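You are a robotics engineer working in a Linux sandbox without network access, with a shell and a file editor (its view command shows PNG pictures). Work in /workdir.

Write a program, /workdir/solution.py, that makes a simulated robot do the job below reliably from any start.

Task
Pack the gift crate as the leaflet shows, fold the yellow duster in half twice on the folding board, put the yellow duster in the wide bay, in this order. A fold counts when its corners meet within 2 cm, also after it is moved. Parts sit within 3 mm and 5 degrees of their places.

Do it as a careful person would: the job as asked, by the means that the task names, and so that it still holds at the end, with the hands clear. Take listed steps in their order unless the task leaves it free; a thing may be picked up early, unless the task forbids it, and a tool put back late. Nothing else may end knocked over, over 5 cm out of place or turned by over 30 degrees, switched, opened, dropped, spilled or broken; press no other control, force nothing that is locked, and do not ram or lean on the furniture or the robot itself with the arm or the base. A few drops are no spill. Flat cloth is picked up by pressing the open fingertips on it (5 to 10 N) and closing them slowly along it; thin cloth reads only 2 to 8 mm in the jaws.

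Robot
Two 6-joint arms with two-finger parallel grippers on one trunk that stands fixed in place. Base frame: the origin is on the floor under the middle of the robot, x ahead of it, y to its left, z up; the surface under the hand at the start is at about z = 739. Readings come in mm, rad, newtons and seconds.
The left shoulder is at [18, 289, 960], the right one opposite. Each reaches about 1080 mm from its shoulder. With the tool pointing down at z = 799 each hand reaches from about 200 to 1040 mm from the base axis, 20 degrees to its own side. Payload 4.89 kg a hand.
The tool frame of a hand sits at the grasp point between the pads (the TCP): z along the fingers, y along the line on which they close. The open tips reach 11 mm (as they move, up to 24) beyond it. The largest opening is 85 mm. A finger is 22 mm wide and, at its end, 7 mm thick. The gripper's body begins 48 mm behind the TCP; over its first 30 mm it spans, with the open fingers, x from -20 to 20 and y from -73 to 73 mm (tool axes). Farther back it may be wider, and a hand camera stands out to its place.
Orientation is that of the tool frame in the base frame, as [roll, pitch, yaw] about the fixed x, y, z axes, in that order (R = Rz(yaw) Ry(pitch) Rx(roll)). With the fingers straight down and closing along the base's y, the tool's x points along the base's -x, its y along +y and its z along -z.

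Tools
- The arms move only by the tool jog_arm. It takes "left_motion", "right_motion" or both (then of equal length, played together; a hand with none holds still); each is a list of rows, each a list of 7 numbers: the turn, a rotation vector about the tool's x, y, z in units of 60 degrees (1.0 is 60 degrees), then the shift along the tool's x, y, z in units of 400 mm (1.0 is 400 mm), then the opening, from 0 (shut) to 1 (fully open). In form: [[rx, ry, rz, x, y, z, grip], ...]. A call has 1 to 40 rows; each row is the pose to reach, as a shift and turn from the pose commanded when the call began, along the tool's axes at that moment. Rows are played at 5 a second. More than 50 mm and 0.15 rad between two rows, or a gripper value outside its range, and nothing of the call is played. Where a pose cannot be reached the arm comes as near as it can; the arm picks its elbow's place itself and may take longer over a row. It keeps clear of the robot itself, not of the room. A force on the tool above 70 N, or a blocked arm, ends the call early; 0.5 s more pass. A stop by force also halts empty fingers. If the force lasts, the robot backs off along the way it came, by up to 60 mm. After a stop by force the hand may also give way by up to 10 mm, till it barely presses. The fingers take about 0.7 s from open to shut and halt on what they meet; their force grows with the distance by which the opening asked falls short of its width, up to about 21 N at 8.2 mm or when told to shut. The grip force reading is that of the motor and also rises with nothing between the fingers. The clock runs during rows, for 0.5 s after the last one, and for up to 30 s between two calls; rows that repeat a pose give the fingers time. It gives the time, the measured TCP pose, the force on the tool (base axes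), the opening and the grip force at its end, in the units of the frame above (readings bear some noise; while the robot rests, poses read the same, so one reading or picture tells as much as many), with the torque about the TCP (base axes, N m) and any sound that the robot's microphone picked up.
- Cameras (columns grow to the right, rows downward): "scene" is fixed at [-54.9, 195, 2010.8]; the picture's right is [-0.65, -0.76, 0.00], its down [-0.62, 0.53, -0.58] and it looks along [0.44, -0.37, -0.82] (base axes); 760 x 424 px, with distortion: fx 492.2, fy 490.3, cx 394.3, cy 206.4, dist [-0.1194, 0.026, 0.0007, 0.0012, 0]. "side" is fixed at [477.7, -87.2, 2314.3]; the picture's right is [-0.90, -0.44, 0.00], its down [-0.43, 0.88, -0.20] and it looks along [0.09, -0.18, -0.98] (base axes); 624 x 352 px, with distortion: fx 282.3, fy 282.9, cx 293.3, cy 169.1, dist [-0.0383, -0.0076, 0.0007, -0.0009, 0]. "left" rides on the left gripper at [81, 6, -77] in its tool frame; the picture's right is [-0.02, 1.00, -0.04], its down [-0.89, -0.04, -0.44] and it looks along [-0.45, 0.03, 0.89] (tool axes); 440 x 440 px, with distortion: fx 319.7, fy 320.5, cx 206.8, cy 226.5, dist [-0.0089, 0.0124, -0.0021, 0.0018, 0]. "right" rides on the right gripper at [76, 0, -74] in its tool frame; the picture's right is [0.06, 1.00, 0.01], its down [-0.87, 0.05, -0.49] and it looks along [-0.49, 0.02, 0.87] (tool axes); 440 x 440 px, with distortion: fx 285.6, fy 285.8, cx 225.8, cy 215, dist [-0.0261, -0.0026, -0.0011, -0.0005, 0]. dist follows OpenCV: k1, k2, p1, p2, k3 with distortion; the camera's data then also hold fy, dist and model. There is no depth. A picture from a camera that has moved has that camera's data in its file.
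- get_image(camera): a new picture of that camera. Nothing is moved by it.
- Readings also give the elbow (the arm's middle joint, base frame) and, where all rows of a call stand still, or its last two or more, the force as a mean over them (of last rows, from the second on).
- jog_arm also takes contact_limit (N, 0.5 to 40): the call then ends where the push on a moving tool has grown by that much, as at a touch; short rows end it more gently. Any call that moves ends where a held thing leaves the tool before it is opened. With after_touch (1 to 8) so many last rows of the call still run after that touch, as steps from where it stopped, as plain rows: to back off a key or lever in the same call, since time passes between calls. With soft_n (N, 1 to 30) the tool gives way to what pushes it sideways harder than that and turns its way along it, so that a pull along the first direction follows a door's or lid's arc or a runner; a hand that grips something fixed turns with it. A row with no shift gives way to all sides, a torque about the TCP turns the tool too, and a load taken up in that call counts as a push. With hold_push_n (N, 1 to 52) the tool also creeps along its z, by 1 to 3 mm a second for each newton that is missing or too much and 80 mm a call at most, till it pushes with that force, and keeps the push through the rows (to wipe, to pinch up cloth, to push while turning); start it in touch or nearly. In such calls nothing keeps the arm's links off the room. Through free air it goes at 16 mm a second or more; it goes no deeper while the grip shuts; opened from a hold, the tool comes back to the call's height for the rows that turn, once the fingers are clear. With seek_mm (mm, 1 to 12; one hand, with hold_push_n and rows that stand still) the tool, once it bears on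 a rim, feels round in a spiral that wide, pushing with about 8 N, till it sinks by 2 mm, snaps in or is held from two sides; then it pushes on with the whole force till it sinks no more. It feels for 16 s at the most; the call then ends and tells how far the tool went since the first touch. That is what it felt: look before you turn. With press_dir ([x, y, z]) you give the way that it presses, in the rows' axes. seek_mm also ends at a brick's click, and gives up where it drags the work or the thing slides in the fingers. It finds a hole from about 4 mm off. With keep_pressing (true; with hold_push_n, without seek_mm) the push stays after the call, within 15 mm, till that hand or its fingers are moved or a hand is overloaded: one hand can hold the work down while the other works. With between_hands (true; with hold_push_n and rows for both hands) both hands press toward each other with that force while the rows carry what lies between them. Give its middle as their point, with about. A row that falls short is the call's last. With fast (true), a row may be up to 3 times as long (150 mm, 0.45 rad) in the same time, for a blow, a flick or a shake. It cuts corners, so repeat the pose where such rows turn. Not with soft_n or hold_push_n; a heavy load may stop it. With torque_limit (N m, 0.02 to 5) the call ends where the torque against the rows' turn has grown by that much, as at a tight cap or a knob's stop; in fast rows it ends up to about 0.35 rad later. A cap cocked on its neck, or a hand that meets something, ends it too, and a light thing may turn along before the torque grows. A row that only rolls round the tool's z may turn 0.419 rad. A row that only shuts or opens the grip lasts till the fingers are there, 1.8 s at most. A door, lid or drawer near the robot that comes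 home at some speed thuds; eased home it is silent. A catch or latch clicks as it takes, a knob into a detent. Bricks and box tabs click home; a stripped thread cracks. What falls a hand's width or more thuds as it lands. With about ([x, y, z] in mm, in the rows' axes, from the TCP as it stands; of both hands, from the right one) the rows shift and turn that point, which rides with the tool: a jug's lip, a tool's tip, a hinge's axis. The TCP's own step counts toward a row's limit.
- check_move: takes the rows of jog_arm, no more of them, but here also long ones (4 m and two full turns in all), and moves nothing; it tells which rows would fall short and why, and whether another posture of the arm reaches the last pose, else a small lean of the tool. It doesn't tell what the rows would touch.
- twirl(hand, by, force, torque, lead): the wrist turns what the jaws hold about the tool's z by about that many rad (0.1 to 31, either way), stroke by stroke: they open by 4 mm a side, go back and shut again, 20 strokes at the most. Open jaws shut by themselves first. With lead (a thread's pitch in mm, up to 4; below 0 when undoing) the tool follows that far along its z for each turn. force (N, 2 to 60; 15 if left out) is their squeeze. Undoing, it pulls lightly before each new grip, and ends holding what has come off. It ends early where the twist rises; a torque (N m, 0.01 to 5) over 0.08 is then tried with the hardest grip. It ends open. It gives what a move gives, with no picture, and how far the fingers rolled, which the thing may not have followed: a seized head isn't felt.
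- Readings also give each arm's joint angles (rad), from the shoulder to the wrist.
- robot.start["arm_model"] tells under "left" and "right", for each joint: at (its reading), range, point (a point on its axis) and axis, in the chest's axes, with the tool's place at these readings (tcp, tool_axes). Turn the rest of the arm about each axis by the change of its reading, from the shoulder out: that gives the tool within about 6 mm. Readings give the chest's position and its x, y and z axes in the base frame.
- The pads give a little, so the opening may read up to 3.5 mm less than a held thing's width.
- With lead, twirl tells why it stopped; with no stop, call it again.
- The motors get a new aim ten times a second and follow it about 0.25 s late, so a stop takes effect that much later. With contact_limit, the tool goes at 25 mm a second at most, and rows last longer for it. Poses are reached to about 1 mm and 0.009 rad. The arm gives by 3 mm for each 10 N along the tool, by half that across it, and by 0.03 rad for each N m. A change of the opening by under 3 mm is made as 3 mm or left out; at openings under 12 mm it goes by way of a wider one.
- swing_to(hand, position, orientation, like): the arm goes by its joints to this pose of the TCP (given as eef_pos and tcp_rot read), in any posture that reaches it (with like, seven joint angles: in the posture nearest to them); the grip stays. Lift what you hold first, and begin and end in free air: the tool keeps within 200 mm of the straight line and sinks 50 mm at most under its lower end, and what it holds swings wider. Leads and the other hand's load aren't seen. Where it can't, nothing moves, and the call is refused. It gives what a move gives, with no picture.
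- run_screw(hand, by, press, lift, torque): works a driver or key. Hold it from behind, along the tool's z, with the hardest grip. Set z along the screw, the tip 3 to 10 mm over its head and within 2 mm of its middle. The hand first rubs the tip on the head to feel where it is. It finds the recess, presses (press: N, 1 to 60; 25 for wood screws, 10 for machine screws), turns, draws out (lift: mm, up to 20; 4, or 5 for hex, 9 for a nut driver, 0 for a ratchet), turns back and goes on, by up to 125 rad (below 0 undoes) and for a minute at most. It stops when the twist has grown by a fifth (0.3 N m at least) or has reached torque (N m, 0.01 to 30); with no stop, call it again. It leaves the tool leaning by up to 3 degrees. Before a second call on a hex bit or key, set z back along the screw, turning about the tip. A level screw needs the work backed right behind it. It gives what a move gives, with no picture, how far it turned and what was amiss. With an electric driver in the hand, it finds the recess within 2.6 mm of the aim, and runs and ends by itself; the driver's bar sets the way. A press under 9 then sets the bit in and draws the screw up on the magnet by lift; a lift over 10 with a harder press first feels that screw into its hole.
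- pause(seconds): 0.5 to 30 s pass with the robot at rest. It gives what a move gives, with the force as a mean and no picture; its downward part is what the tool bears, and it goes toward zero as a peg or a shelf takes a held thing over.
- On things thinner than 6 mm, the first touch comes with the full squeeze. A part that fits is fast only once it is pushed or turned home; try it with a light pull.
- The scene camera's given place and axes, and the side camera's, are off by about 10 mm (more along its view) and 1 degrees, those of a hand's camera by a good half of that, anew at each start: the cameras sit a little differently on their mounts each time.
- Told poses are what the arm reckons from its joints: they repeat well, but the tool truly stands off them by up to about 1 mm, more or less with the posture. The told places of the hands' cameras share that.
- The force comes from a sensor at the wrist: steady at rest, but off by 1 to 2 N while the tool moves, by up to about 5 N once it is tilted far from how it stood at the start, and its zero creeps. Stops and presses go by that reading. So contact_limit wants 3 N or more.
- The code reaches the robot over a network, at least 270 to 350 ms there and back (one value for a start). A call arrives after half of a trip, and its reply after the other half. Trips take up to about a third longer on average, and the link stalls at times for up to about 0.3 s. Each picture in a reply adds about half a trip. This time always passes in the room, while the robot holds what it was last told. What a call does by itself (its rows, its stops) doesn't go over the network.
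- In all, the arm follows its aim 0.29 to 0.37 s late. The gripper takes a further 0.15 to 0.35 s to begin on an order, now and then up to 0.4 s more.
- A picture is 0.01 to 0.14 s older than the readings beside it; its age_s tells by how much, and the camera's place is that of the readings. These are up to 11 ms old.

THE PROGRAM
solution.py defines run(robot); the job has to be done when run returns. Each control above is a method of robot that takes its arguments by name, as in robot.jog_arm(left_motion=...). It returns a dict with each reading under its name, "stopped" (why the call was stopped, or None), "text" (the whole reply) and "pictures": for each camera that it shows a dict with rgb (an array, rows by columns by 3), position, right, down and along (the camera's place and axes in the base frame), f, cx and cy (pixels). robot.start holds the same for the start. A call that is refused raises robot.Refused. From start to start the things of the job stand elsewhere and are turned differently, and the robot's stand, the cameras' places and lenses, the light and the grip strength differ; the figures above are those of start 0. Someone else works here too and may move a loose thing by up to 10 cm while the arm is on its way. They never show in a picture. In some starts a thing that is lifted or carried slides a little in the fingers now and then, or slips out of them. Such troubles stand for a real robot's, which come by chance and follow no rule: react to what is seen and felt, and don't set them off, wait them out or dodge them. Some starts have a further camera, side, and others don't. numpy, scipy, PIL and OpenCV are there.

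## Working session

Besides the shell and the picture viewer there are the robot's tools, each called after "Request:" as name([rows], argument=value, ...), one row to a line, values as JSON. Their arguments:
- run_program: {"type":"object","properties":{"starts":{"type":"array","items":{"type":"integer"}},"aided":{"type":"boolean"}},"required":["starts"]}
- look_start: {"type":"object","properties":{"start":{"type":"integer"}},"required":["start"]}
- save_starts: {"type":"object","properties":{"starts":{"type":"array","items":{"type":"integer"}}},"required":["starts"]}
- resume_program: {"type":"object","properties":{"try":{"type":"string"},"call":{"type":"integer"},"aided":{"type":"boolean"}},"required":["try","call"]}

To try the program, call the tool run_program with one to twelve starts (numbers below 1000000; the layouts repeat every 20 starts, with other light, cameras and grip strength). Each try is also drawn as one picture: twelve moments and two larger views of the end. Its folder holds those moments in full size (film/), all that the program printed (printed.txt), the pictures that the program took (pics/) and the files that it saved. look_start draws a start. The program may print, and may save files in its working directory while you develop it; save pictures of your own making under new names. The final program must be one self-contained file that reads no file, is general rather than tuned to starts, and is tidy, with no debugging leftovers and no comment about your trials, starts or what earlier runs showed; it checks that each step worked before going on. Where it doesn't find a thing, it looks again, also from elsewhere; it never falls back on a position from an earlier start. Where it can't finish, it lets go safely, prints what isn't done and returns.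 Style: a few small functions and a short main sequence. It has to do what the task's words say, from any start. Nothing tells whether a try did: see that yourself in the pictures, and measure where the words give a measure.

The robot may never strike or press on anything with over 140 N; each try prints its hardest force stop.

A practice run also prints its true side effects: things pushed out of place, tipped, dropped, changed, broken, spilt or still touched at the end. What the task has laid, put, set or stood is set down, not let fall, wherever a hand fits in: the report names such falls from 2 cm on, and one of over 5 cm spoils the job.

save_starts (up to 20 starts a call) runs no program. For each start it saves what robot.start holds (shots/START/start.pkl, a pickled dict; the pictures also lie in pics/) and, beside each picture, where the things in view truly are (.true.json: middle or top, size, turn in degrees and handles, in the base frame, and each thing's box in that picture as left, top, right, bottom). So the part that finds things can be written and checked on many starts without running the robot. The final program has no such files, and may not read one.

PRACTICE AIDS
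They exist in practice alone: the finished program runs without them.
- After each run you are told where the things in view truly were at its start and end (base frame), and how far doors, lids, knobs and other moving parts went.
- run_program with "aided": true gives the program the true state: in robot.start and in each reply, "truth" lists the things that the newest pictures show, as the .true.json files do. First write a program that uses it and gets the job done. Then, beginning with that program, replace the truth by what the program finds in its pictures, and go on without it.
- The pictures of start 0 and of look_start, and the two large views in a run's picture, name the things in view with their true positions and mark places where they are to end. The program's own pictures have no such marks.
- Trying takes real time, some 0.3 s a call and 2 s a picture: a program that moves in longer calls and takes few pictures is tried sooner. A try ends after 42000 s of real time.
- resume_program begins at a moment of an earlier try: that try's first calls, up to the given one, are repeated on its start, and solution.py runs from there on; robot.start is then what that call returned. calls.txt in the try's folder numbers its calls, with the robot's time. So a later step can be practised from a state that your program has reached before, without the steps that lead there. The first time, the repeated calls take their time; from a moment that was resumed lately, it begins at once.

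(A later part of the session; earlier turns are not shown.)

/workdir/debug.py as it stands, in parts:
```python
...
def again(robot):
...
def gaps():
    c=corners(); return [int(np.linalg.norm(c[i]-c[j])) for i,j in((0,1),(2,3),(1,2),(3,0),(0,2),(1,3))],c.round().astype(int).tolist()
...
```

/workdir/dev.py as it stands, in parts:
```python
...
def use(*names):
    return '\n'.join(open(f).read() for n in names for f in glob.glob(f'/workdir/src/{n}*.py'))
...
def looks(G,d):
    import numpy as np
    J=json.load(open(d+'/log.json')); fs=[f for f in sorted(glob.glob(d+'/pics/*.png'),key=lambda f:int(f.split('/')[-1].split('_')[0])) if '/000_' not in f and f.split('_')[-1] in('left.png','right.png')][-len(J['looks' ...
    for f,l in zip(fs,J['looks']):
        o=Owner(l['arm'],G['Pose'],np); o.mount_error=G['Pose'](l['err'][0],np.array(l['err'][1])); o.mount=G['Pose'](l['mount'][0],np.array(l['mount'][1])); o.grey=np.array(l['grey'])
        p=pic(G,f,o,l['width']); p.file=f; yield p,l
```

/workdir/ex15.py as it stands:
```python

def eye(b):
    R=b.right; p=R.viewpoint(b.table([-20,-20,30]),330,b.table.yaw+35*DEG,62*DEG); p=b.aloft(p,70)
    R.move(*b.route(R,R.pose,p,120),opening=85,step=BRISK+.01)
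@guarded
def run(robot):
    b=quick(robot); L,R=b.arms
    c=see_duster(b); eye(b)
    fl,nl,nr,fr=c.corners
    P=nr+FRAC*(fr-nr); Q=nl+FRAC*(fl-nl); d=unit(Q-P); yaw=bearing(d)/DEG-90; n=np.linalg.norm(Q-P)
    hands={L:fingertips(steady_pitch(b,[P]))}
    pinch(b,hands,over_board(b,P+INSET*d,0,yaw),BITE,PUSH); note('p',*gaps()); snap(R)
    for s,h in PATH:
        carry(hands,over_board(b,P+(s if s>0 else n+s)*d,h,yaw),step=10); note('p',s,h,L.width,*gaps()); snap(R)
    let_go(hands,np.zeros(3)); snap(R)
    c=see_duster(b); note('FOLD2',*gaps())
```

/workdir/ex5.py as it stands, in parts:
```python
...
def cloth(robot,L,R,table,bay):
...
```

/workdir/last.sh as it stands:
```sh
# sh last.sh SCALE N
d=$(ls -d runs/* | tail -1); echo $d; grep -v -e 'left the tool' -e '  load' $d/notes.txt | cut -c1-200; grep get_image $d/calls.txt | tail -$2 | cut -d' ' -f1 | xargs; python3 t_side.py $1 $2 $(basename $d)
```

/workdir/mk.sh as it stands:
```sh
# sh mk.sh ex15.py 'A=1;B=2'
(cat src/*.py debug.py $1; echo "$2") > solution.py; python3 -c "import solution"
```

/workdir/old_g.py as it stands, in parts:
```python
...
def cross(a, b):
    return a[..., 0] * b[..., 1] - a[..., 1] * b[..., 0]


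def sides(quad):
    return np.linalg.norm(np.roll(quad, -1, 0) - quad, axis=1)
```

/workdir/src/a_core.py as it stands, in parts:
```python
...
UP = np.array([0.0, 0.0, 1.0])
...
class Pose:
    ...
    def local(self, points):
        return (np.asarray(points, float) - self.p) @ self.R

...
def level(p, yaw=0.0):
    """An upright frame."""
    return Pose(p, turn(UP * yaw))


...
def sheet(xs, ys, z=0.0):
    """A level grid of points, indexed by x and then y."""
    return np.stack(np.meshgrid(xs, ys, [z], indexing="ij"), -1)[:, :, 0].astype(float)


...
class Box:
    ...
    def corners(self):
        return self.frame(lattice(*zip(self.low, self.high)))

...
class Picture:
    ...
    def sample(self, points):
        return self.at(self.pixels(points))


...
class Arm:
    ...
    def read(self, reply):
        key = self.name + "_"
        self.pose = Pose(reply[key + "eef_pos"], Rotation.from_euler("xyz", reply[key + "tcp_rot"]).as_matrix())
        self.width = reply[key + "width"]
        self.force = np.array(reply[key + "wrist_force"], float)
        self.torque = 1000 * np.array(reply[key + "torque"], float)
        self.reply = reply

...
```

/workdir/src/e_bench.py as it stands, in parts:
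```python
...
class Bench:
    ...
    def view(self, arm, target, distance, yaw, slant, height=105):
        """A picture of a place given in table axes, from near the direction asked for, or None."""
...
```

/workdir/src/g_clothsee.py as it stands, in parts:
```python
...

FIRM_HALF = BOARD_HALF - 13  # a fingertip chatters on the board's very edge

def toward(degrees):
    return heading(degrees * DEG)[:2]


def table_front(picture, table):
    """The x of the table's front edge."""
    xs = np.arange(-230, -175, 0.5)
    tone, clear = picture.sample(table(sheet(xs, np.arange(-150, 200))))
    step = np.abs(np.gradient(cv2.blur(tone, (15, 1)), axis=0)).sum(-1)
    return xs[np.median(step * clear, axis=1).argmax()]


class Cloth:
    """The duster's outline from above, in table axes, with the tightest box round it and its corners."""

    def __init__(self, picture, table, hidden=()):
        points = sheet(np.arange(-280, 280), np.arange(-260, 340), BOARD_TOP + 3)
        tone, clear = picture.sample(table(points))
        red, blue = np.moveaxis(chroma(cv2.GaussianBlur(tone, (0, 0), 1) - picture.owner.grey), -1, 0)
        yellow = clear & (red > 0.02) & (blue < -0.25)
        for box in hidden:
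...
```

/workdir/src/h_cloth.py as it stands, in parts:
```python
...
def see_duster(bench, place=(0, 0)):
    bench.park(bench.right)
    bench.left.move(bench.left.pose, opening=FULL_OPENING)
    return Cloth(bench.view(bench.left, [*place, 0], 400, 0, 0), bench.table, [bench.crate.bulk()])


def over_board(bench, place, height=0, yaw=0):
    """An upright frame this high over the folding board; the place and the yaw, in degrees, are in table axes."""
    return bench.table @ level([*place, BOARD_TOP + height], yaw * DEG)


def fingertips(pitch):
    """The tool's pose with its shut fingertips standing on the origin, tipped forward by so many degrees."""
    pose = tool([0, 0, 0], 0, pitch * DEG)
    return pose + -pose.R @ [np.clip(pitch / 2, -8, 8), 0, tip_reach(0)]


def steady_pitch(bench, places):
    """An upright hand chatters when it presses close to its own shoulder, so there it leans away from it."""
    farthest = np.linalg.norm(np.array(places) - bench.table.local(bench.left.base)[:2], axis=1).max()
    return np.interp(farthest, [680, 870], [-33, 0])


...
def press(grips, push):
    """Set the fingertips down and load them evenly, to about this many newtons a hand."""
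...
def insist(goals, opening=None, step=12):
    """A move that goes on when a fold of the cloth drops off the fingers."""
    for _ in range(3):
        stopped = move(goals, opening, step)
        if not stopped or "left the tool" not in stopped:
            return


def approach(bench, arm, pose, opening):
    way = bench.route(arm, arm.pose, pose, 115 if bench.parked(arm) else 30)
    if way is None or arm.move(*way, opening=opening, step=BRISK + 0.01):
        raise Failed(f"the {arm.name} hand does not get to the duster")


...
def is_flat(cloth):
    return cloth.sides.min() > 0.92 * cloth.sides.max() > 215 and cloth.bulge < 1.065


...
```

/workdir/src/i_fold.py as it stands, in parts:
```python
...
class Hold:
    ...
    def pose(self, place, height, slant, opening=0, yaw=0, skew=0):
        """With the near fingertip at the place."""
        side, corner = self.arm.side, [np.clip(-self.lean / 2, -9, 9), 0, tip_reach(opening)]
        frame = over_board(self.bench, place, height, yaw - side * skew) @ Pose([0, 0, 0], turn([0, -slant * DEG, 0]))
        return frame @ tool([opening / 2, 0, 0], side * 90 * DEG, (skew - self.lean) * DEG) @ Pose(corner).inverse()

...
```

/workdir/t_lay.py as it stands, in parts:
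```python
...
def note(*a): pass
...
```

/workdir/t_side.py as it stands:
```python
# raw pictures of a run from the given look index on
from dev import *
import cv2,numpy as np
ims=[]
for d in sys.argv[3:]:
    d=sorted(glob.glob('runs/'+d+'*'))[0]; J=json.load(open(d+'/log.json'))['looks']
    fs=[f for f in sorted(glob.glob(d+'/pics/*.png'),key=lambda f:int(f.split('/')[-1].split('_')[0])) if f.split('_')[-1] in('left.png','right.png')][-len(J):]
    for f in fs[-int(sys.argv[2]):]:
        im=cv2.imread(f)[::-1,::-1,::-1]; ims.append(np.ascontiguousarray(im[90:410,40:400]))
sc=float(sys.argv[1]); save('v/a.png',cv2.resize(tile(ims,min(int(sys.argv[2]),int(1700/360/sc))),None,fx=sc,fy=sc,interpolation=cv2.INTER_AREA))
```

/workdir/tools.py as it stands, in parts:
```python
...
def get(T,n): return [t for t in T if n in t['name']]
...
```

View /workdir/v/a.png

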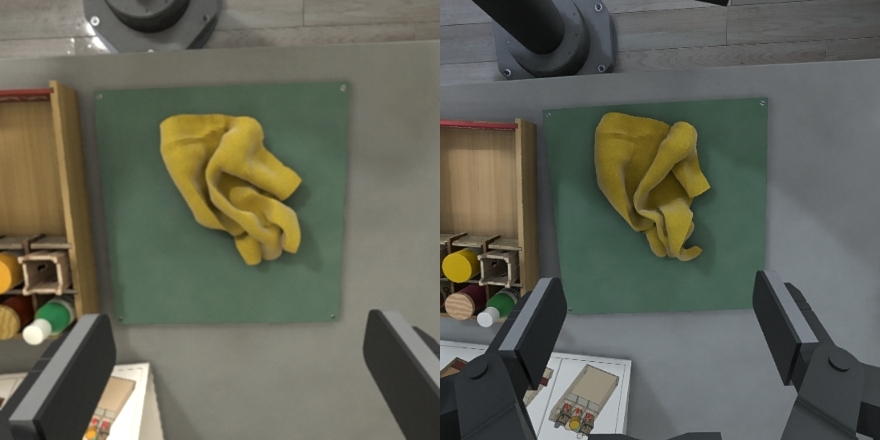

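```bash
cd /workdir && python3 - <<'E'
p='src/g_clothsee.py'; s=open(p).read()
old=s[s.index('def table_front'):s.index('class Cloth')]
new='''def table_front(picture, table):
    """The x of the table's front edge: the first line on the way out from the board."""
    xs = np.arange(-175, -250, -0.5)
    tone, clear = picture.sample(table(sheet(xs, np.arange(-150, 200))))
    step = np.median(np.abs(np.gradient(cv2.blur(tone, (15, 1)), axis=0)).sum(-1) * clear, axis=1)
    first = (step > 0.3 * step.max()).argmax()
    return xs[first + step[first:first + 8].argmax()]


'''
open(p,'w').write(s.replace(old,new))
E
cat > t_x.py <<'E'
from dev import *
exec(use('a_','b_','c_','g_'))
def ideal(c,k):
    d=np.linalg.norm(c.outline-c.corners[k],axis=1); P=c.outline[(d>32)&(d<100)]; dia=c.corners[k]-c.centre
    side=np.cross(dia,P-c.corners[k])>0; A=[];r=[]
    for Q in(P[side],P[~side]):
        n=np.linalg.svd(Q-Q.mean(0))[2][1]; A.append(n); r.append(n@Q.mean(0))
    return np.linalg.solve(A,r)
for d in sorted(glob.glob('runs/061*')+glob.glob('runs/046*')):
    for p,l in looks(globals(),d):
        if 'dangle' not in l['by']: continue
        table=level(l['table'][:3],l['table'][3]); T=get(l['truth'] or [],'duster')
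        if not T or T[0]['lies_open']<.85: continue
        C=table.local(T[0]['own_corners']); c=Cloth(p,table); out=[]
        if c.size.max()>320: continue
        for k in range(4):
            I=ideal(c,k); j=np.linalg.norm(C[:,:2]-I,axis=1).argmin()
            out.append('c%d %2d/%2d'%(j,np.linalg.norm(c.outline-I,axis=1).min(),np.linalg.norm(C[j,:2]-I)))
        print(d[5:].ljust(12),T[0]['lies_open'],round(c.area/1000),*out,c.sides.round().astype(int))
E
python3 t_x.py 2>/dev/null
```

```text
046_start37  0.96 70 c3  2/ 6 c2  2/ 5 c1  2/ 4 c0  5/ 6 [262 258 253 261]
046_start38  0.96 69 c3  2/ 4 c2  2/ 6 c1  4/ 4 c0  0/ 0 [260 255 256 259]
046_start42  0.92 66 c3  1/ 1 c2 14/11 c1  6/22 c0  5/ 3 [260 242 227 256]
046_start42  0.95 69 c3  2/ 1 c2 14/11 c1  4/ 6 c0  4/ 3 [259 238 261 261]
046_start42  0.93 67 c2 11/ 8 c1  2/ 4 c0  6/ 6 c3  1/ 3 [253 255 235 257]
046_start42  0.93 66 c2  9/ 7 c1  3/ 4 c0  7/ 5 c3  1/13 [254 254 225 253]
046_start42  0.95 69 c1  3/ 3 c0  5/ 3 c3  0/ 1 c2 10/10 [259 247 261 255]
046_start43  0.9 65 c3  0/ 8 c2 11/13 c1  3/10 c0  5/20 [251 252 245 248]
046_start47  0.97 69 c3  1/ 1 c2  3/ 7 c1  2/ 6 c0  6/ 5 [263 253 260 257]
046_start48  0.94 68 c3  0/ 1 c2  3/ 4 c1  3/ 7 c0 12/21 [263 255 226 259]
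046_start48  0.94 68 c3  0/ 1 c2  3/ 4 c1  5/ 9 c0 11/19 [264 254 233 257]
046_start48  0.95 69 c2  3/ 3 c1  5/10 c0 16/12 c3  2/ 4 [259 244 257 260]
046_start48  0.95 70 c2  4/ 5 c1  6/ 9 c0 16/12 c3  1/ 2 [260 244 257 260]
046_start48  0.96 69 c1  4/ 8 c0 11/ 9 c3  1/ 3 c2  9/11 [255 255 263 254]
046_start53  0.89 64 c3  0/ 3 c2  1/ 4 c1  3/19 c0  1/ 9 [265 257 197 259]
046_start53  0.94 68 c3  1/ 5 c2  0/ 2 c1 10/24 c0  2/ 4 [261 252 241 256]
061_start0   0.93 68 c3  5/ 8 c2  9/ 6 c1  3/ 8 c0  5/ 8 [247 250 253 261]
061_start0   0.97 70 c3  2/ 5 c2  4/ 4 c1  8/11 c0  3/ 6 [255 259 250 263]
061_start1   0.91 66 c3  3/ 4 c2 12/10 c1  3/ 6 c0  5/24 [259 250 215 263]
061_start1   0.95 69 c3  2/ 3 c2 12/11 c1  7/ 9 c0  9/ 9 [260 250 251 258]
061_start1   0.95 69 c2  9/ 8 c1  4/ 7 c0 12/11 c3  5/ 7 [258 254 248 257]
061_start1   0.95 69 c2  9/ 9 c1  5/ 8 c0 16/ 9 c3  2/ 2 [257 256 246 258]
061_start1   0.98 70 c1  5/ 7 c0 13/ 6 c3  1/ 4 c2 10/ 8 [250 254 261 261]
061_start1   0.97 70 c0  8/ 6 c3  1/ 3 c2 10/ 9 c1  4/ 6 [261 262 259 256]
061_start10  0.9 66 c3  4/ 7 c2 16/18 c1  1/ 5 c0  9/28 [261 251 211 260]
061_start10  0.95 69 c3  4/ 6 c2 11/ 9 c1  3/ 6 c0 12/12 [257 248 246 264]
061_start10  0.95 70 c2  6/ 8 c1  5/10 c0 17/10 c3  5/ 6 [258 254 249 263]
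061_start11  0.96 69 c3  0/ 1 c2  9/ 9 c1  3/ 5 c0  5/ 6 [260 251 257 260]
061_start2   0.93 67 c3  0/ 2 c2 12/11 c1  1/ 4 c0  7/ 5 [257 253 237 256]
061_start2   0.99 70 c3  0/ 1 c2 15/15 c1  5/ 7 c0  7/ 5 [260 245 259 256]
061_start2   0.99 71 c2  8/ 8 c1  5/ 7 c0 11/ 6 c3  0/ 0 [258 254 258 265]
061_start2   0.99 71 c2  8/ 8 c1  5/ 7 c0 11/ 7 c3  0/ 0 [259 253 256 265]
061_start3   0.85 61 c3  0/ 3 c2  3/ 7 c1  3/33 c0  0/12 [266 264 209 214]
061_start3   0.89 64 c3  0/ 3 c2  2/ 6 c1  4/ 5 c0  4/ 9 [266 260 252 213]
061_start3   0.95 69 c2  1/ 6 c1  4/ 7 c0  4/ 2 c3  2/ 2 [261 251 253 257]
061_start3   0.96 70 c2  3/ 7 c1  4/ 5 c0  7/ 3 c3  0/ 1 [259 253 258 260]
061_start4   0.95 68 c3  1/ 1 c2  9/ 4 c1  4/ 7 c0  2/ 0 [252 252 255 252]
061_start4   0.96 70 c3  0/ 1 c2  4/ 7 c1  4/ 6 c0  3/ 2 [264 253 257 258]
061_start5   0.92 67 c3  1/ 1 c2  4/ 8 c1  2/ 4 c0  3/ 3 [265 254 256 248]
061_start6   0.95 68 c3  0/ 2 c2  3/ 7 c1  5/ 6 c0  4/ 5 [259 256 254 259]
061_start7   0.94 69 c3  1/ 2 c2  4/ 7 c1  6/14 c0 13/11 [265 254 255 251]
061_start8   0.93 68 c3  0/ 3 c2  6/ 6 c1  6/ 6 c0 11/20 [263 251 239 255]
061_start8   0.95 69 c3  0/ 3 c2  5/ 5 c1  7/ 6 c0 12/17 [264 251 240 256]
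061_start8   0.95 69 c2  5/ 6 c1  6/ 9 c0 14/ 6 c3  2/ 4 [257 247 261 254]
061_start8   0.96 69 c2  5/ 7 c1  6/10 c0 15/ 7 c3  0/ 4 [256 246 257 260]
061_start8   0.96 70 c1  5/ 8 c0 19/11 c3  1/ 1 c2  2/ 3 [254 245 265 262]
061_start8   0.97 70 c0 14/ 8 c3  0/ 0 c2  5/ 5 c1  3/ 5 [258 262 260 246]
061_start8   0.96 69 c0 14/ 7 c3  0/ 0 c2  5/ 5 c1  2/ 3 [260 260 261 240]
061_start9   0.89 64 c3  1/ 4 c2  1/ 6 c1  4/ 6 c0  0/16 [265 264 188 261]
061_start9   0.96 69 c3  0/ 3 c2  3/ 6 c1  5/ 6 c0  3/ 3 [261 256 256 254]
```

```bash
cd /workdir && python3 - <<'E'
p='src/h_cloth.py'; s=open(p).read()
s=s.replace("return cloth.sides.min() > 0.92 * cloth.sides.max() > 215 and cloth.bulge < 1.065","return cloth.sides.min() > 0.935 * max(*cloth.sides, DUSTER) and cloth.bulge < 1.09")
open(p,'w').write(s)
p='src/g_clothsee.py'; s=open(p).read()
s=s.replace("FIRM_HALF =","DUSTER = 262.0  # about the length of its sides\nFIRM_HALF =",1)
open(p,'w').write(s)
E
cat > ex27.py <<'E'

def smooth(bench, corner, outward):
    arm = bench.left
    hand = fingertips(steady_pitch(bench, [corner]))
    start, end = (over_board(bench, corner - inset * toward(outward)) @ hand for inset in (50, 14))
    approach(bench, arm, start + 45 * UP, 0)
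    press({arm: start}, 4)
    clear = arm.pose.p - start.p + 4 * UP
    note('clear',clear,*gaps())
    insist({arm: [start + clear, end + clear]}, step=6)
    note('wiped',*gaps())
    insist({arm: [end + clear + -7 * UP]*5}, step=6)
    note('pressed',arm.force,*gaps())
    insist({arm: [end + 45 * UP]})
    note('up',*gaps())

@guarded
def run(robot):
    b=again(robot); L,R=b.arms; STATE['eye']=[L]
    c=see_duster(b,[-50,0]); note(c.corners,*gaps())
    for k in range(2):
        smooth(b,c.corners[3],-45); b.view(L,[*c.corners[3],0],220,-40,35); note(*gaps())
    smooth(b,c.corners[0],45)
    c=see_duster(b,[-50,0]); note(c.corners,*gaps())
E
sh mk.sh ex27.py ''; awk '$2>874 && $2<881' runs/061_start0/calls.txt
```

```text
479 875.4 s jog_arm
480 878.0 s jog_arm
481 878.3 s get_image
```

Request:
resume_program(try="061_start0", call=481, aided=true)

```text
start 0: the program ran to its end; ended at 933 s after 32 calls; force stops 0; side effects: none; picture: runs/064_start0/film.png
truly, at the start (base frame, mm): long pale divider middle [762.0, -275.0, 763.0], turned -96.0 degrees; short dark divider middle [695.0, -268.0, 763.0], turned -96.0 degrees; long pale divider middle [797.0, -271.0, 763.0], turned -97.0 degrees; short dark divider middle [727.0, -279.0, 763.0], turned -98.0 degrees; name board middle [661.0, -264.0, 763.0], turned -96.0 degrees; feed bottle middle [501.0, -171.0, 782.0], turned 104.0 degrees; twine spool middle [476.0, -328.0, 770.0], turned -69.0 degrees; oil bottle middle [625.0, -371.0, 782.0], turned 167.0 degrees; seedling pot middle [588.0, -196.0, 770.0], turned 156.0 degrees; wax jar middle [718.0, -384.0, 769.0], turned -3.0 degrees; seedling pot middle [526.0, -274.0, 770.0], turned 149.0 degrees; yellow duster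 middle [656.0, 206.0, 759.0], its own corners [[726.0, 296.0, 768.0], [745.0, 225.0, 744.0], [578.0, 151.0, 744.0], [647.0, 267.0, 749.0]], 32% lying open; folding board top [682.0, 247.0, 744.0], turned -96.0 degrees; wide bay top [579.0, -21.0, 744.0], turned -107.0 degrees; gift crate middle [634.0, -38.0, 762.0], turned -107.0 degrees
truly, at the end (base frame, mm): long pale divider middle [717.0, -63.0, 764.0], turned -108.0 degrees; short dark divider middle [705.0, -88.0, 764.0], turned -18.0 degrees; long pale divider middle [663.0, -45.0, 764.0], turned -108.0 degrees; short dark divider middle [721.0, -35.0, 764.0], turned -18.0 degrees; name board middle [499.0, 8.0, 764.0], turned -108.0 degrees; feed bottle middle [761.0, -19.0, 788.0], turned 123.0 degrees; twine spool middle [744.0, -73.0, 776.0], turned -66.0 degrees; oil bottle middle [728.0, -124.0, 788.0], turned -175.0 degrees; seedling pot middle [674.0, -106.0, 776.0], turned -107.0 degrees; wax jar middle [690.0, -54.0, 775.0], turned 105.0 degrees; seedling pot middle [707.0, -1.0, 776.0], turned -107.0 degrees; yellow duster middle [667.0, 247.0, 748.0], its own corners [[725.0, 112.0, 744.0], [709.0, 129.0, 755.0], [735.0, 377.0, 744.0], [731.0, 376.0, 745.0]], 49% lying open; folding board top [682.0, 247.0, 744.0], turned -96.0 degrees; wide bay top [579.0, -18.0, 744.0], turned -108.0 degrees; gift crate middle [634.0, -36.0, 762.0], turned -108.0 degrees
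```

```bash
cd /workdir; sh last.sh 0.7 4
```

```text
runs/064_start0
883   see 0.49 [132. 276.] 1.076 0 [122 271 122 258]
883 [[  35.72  142.62]
 [ -85.72  150.72]
 [ -84.65 -120.62]
 [  37.62 -115.84]] [27, 2, 245, 261, 263, 243] [[39, -119, 5], [24, -100, 18], [37, 145, 6], [35, 143, 5]]
891 clear [0.2  0.01 6.54] [27, 2, 245, 261, 263, 243] [[39, -119, 5], [24, -100, 18], [37, 145, 6], [35, 143, 5]]
894 wiped [23, 2, 253, 265, 267, 251] [[55, -129, 5], [41, -115, 18], [35, 137, 5], [33, 135, 5]]
896 pressed [-0.1  1.   8.8] [21, 2, 253, 265, 267, 250] [[56, -130, 6], [42, -116, 15], [35, 136, 5], [33, 134, 5]]
898 up [26, 2, 249, 264, 265, 248] [[57, -129, 5], [38, -114, 16], [35, 135, 6], [33, 134, 6]]
900 [26, 2, 249, 264, 265, 248] [[57, -129, 5], [38, -114, 16], [35, 135, 6], [33, 134, 6]]
906 clear [ 0.3  -0.49  6.54] [26, 2, 249, 264, 265, 248] [[57, -129, 5], [38, -114, 16], [35, 135, 6], [33, 134, 6]]
908 wiped [24, 2, 251, 264, 265, 250] [[57, -129, 5], [40, -116, 16], [35, 135, 6], [33, 134, 5]]
910 pressed [-0.6  0.7  8.6] [24, 2, 251, 265, 266, 249] [[58, -130, 6], [41, -115, 14], [35, 135, 6], [33, 134, 5]]
912 up [25, 2, 249, 264, 265, 248] [[57, -129, 5], [39, -114, 16], [35, 135, 6], [33, 134, 6]]
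914 [25, 2, 249, 264, 265, 248] [[57, -129, 5], [39, -114, 16], [35, 135, 6], [33, 134, 6]]
922 clear [ 0.84 -0.16  7.11] [25, 2, 249, 264, 265, 248] [[57, -129, 5], [39, -114, 16], [35, 135, 6], [33, 134, 5]]
924 wiped [25, 6, 250, 264, 266, 248] [[57, -129, 5], [39, -114, 16], [39, 137, 5], [33, 134, 5]]
926 pressed [0.4 1.4 7.7] [25, 6, 249, 263, 265, 247] [[57, -129, 5], [39, -114, 16], [40, 136, 5], [34, 133, 5]]
928 up [25, 4, 249, 264, 265, 248] [[57, -129, 5], [39, -114, 16], [38, 136, 5], [34, 134, 6]]
932   see 0.49 [135. 275.] 1.044 3 [129 270 124 263]
932 [[  41.84  135.62]
 [ -86.72  130.84]
 [ -67.62 -138.62]
 [  55.62 -126.72]] [25, 4, 249, 264, 265, 248] [[57, -129, 5], [39, -114, 16], [38, 136, 5], [34, 134, 6]]
486 495 503 513
```

View /workdir/v/a.png

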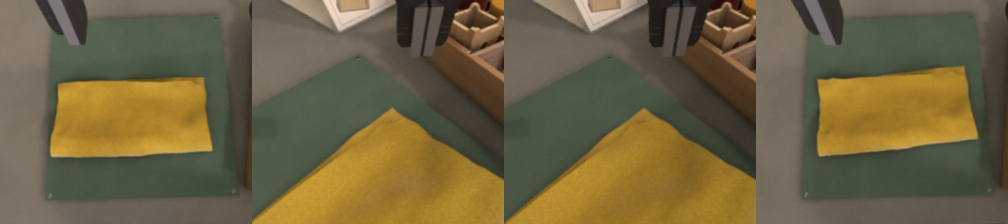

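```bash
cd /workdir; cat > ex27.py <<'E'

def smooth(bench, corner, outward, low):
    arm = bench.left
    start, end = (over_board(bench, corner - inset * toward(outward), low+inset, outward) @ fingertips(0) for inset in (30, 0))
    approach(bench, arm, start + 5 * UP, 0)
    insist({arm: [start, end, end, end, end]}, step=6)
    note('pressed',arm.force,*gaps())
    arm.robot.pause(seconds=3)
    insist({arm: [end + 45 * UP]})
    note('up',*gaps())

@guarded
def run(robot):
    b=again(robot); L,R=b.arms; STATE['eye']=[L]
    c=see_duster(b,[-50,0]); note(c.corners,*gaps())
    for low in (2,0,-3):
        C=corners()[1]
        smooth(b,C[:2]+(C[2]-7)*toward(-45)*(1 if low==2 else .3),-45,low); b.view(L,[*c.corners[3],0],200,45,55); note(*gaps())
    c=see_duster(b,[-50,0]); note(c.corners,*gaps())
E
sh mk.sh ex27.py ''
```

```text
(no output)
```

Request:
resume_program(try="061_start0", call=481, aided=true)

```text
start 0: the program ran to its end; ended at 931 s after 26 calls; force stops 0; side effects: none; picture: runs/065_start0/film.png
truly, at the start (base frame, mm): long pale divider middle [762.0, -275.0, 763.0], turned -96.0 degrees; short dark divider middle [695.0, -268.0, 763.0], turned -96.0 degrees; long pale divider middle [797.0, -271.0, 763.0], turned -97.0 degrees; short dark divider middle [727.0, -279.0, 763.0], turned -98.0 degrees; name board middle [661.0, -264.0, 763.0], turned -96.0 degrees; feed bottle middle [501.0, -171.0, 782.0], turned 104.0 degrees; twine spool middle [476.0, -328.0, 770.0], turned -69.0 degrees; oil bottle middle [625.0, -371.0, 782.0], turned 167.0 degrees; seedling pot middle [588.0, -196.0, 770.0], turned 156.0 degrees; wax jar middle [718.0, -384.0, 769.0], turned -3.0 degrees; seedling pot middle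 [526.0, -274.0, 770.0], turned 149.0 degrees; yellow duster middle [656.0, 206.0, 759.0], its own corners [[726.0, 296.0, 768.0], [745.0, 225.0, 744.0], [578.0, 151.0, 744.0], [647.0, 267.0, 749.0]], 32% lying open; folding board top [682.0, 247.0, 744.0], turned -96.0 degrees; wide bay top [579.0, -21.0, 744.0], turned -107.0 degrees; gift crate middle [634.0, -38.0, 762.0], turned -107.0 degrees
truly, at the end (base frame, mm): long pale divider middle [717.0, -63.0, 764.0], turned -108.0 degrees; short dark divider middle [705.0, -88.0, 764.0], turned -18.0 degrees; long pale divider middle [663.0, -45.0, 764.0], turned -108.0 degrees; short dark divider middle [721.0, -35.0, 764.0], turned -18.0 degrees; name board middle [499.0, 8.0, 764.0], turned -108.0 degrees; feed bottle middle [761.0, -19.0, 788.0], turned 123.0 degrees; twine spool middle [744.0, -73.0, 776.0], turned -66.0 degrees; oil bottle middle [728.0, -124.0, 788.0], turned -175.0 degrees; seedling pot middle [674.0, -106.0, 776.0], turned -107.0 degrees; wax jar middle [690.0, -54.0, 775.0], turned 105.0 degrees; seedling pot middle [707.0, -1.0, 776.0], turned -107.0 degrees; yellow duster middle [664.0, 256.0, 748.0], its own corners [[715.0, 117.0, 744.0], [707.0, 132.0, 755.0], [734.0, 384.0, 744.0], [732.0, 382.0, 744.0]], 50% lying open; folding board top [682.0, 247.0, 744.0], turned -96.0 degrees; wide bay top [579.0, -18.0, 744.0], turned -108.0 degrees; gift crate middle [634.0, -36.0, 762.0], turned -108.0 degrees
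```

```bash
cd /workdir; sh last.sh 0.8 4
```

```text
runs/065_start0
883   see 0.49 [132. 276.] 1.075 0 [123 271 122 259]
883 [[  35.63  142.62]
 [ -86.62  150.72]
 [ -85.62 -119.84]
 [  36.62 -116.62]] [27, 2, 245, 261, 263, 243] [[39, -119, 5], [24, -100, 18], [37, 145, 6], [35, 143, 5]]
890 pressed [-0.5  0.3  1.1] [12, 2, 253, 262, 264, 251] [[40, -119, 5], [34, -109, 6], [37, 145, 6], [35, 143, 5]]
895 up [20, 2, 250, 262, 264, 248] [[40, -119, 5], [30, -105, 17], [37, 145, 6], [35, 143, 5]]
898 [20, 2, 250, 262, 264, 248] [[40, -119, 5], [30, -105, 17], [37, 145, 6], [35, 143, 5]]
904 pressed [-1.2  1.1  4.2] [11, 3, 256, 264, 267, 254] [[41, -121, 5], [36, -111, 6], [36, 146, 6], [34, 143, 5]]
909 up [20, 3, 252, 263, 266, 250] [[41, -120, 5], [32, -106, 17], [36, 146, 6], [34, 143, 5]]
912 [20, 3, 252, 263, 266, 250] [[41, -120, 5], [32, -106, 17], [36, 146, 6], [34, 143, 5]]
918 pressed [-2.2  1.7  8.7] [13, 2, 257, 266, 268, 254] [[47, -126, 5], [41, -114, 6], [36, 143, 5], [34, 140, 5]]
924 up [20, 2, 253, 265, 267, 251] [[47, -125, 5], [37, -111, 16], [36, 143, 5], [34, 140, 5]]
926 [20, 2, 253, 265, 267, 251] [[47, -125, 5], [37, -111, 16], [36, 143, 5], [34, 140, 5]]
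930   see 0.5 [133. 275.] 1.074 2 [122 269 123 262]
930 [[  34.84  139.62]
 [ -86.63  142.66]
 [ -78.62 -126.66]
 [  44.62 -122.62]] [20, 2, 253, 265, 267, 251] [[47, -125, 5], [37, -111, 16], [36, 143, 5], [34, 140, 5]]
492 498 504 507
```

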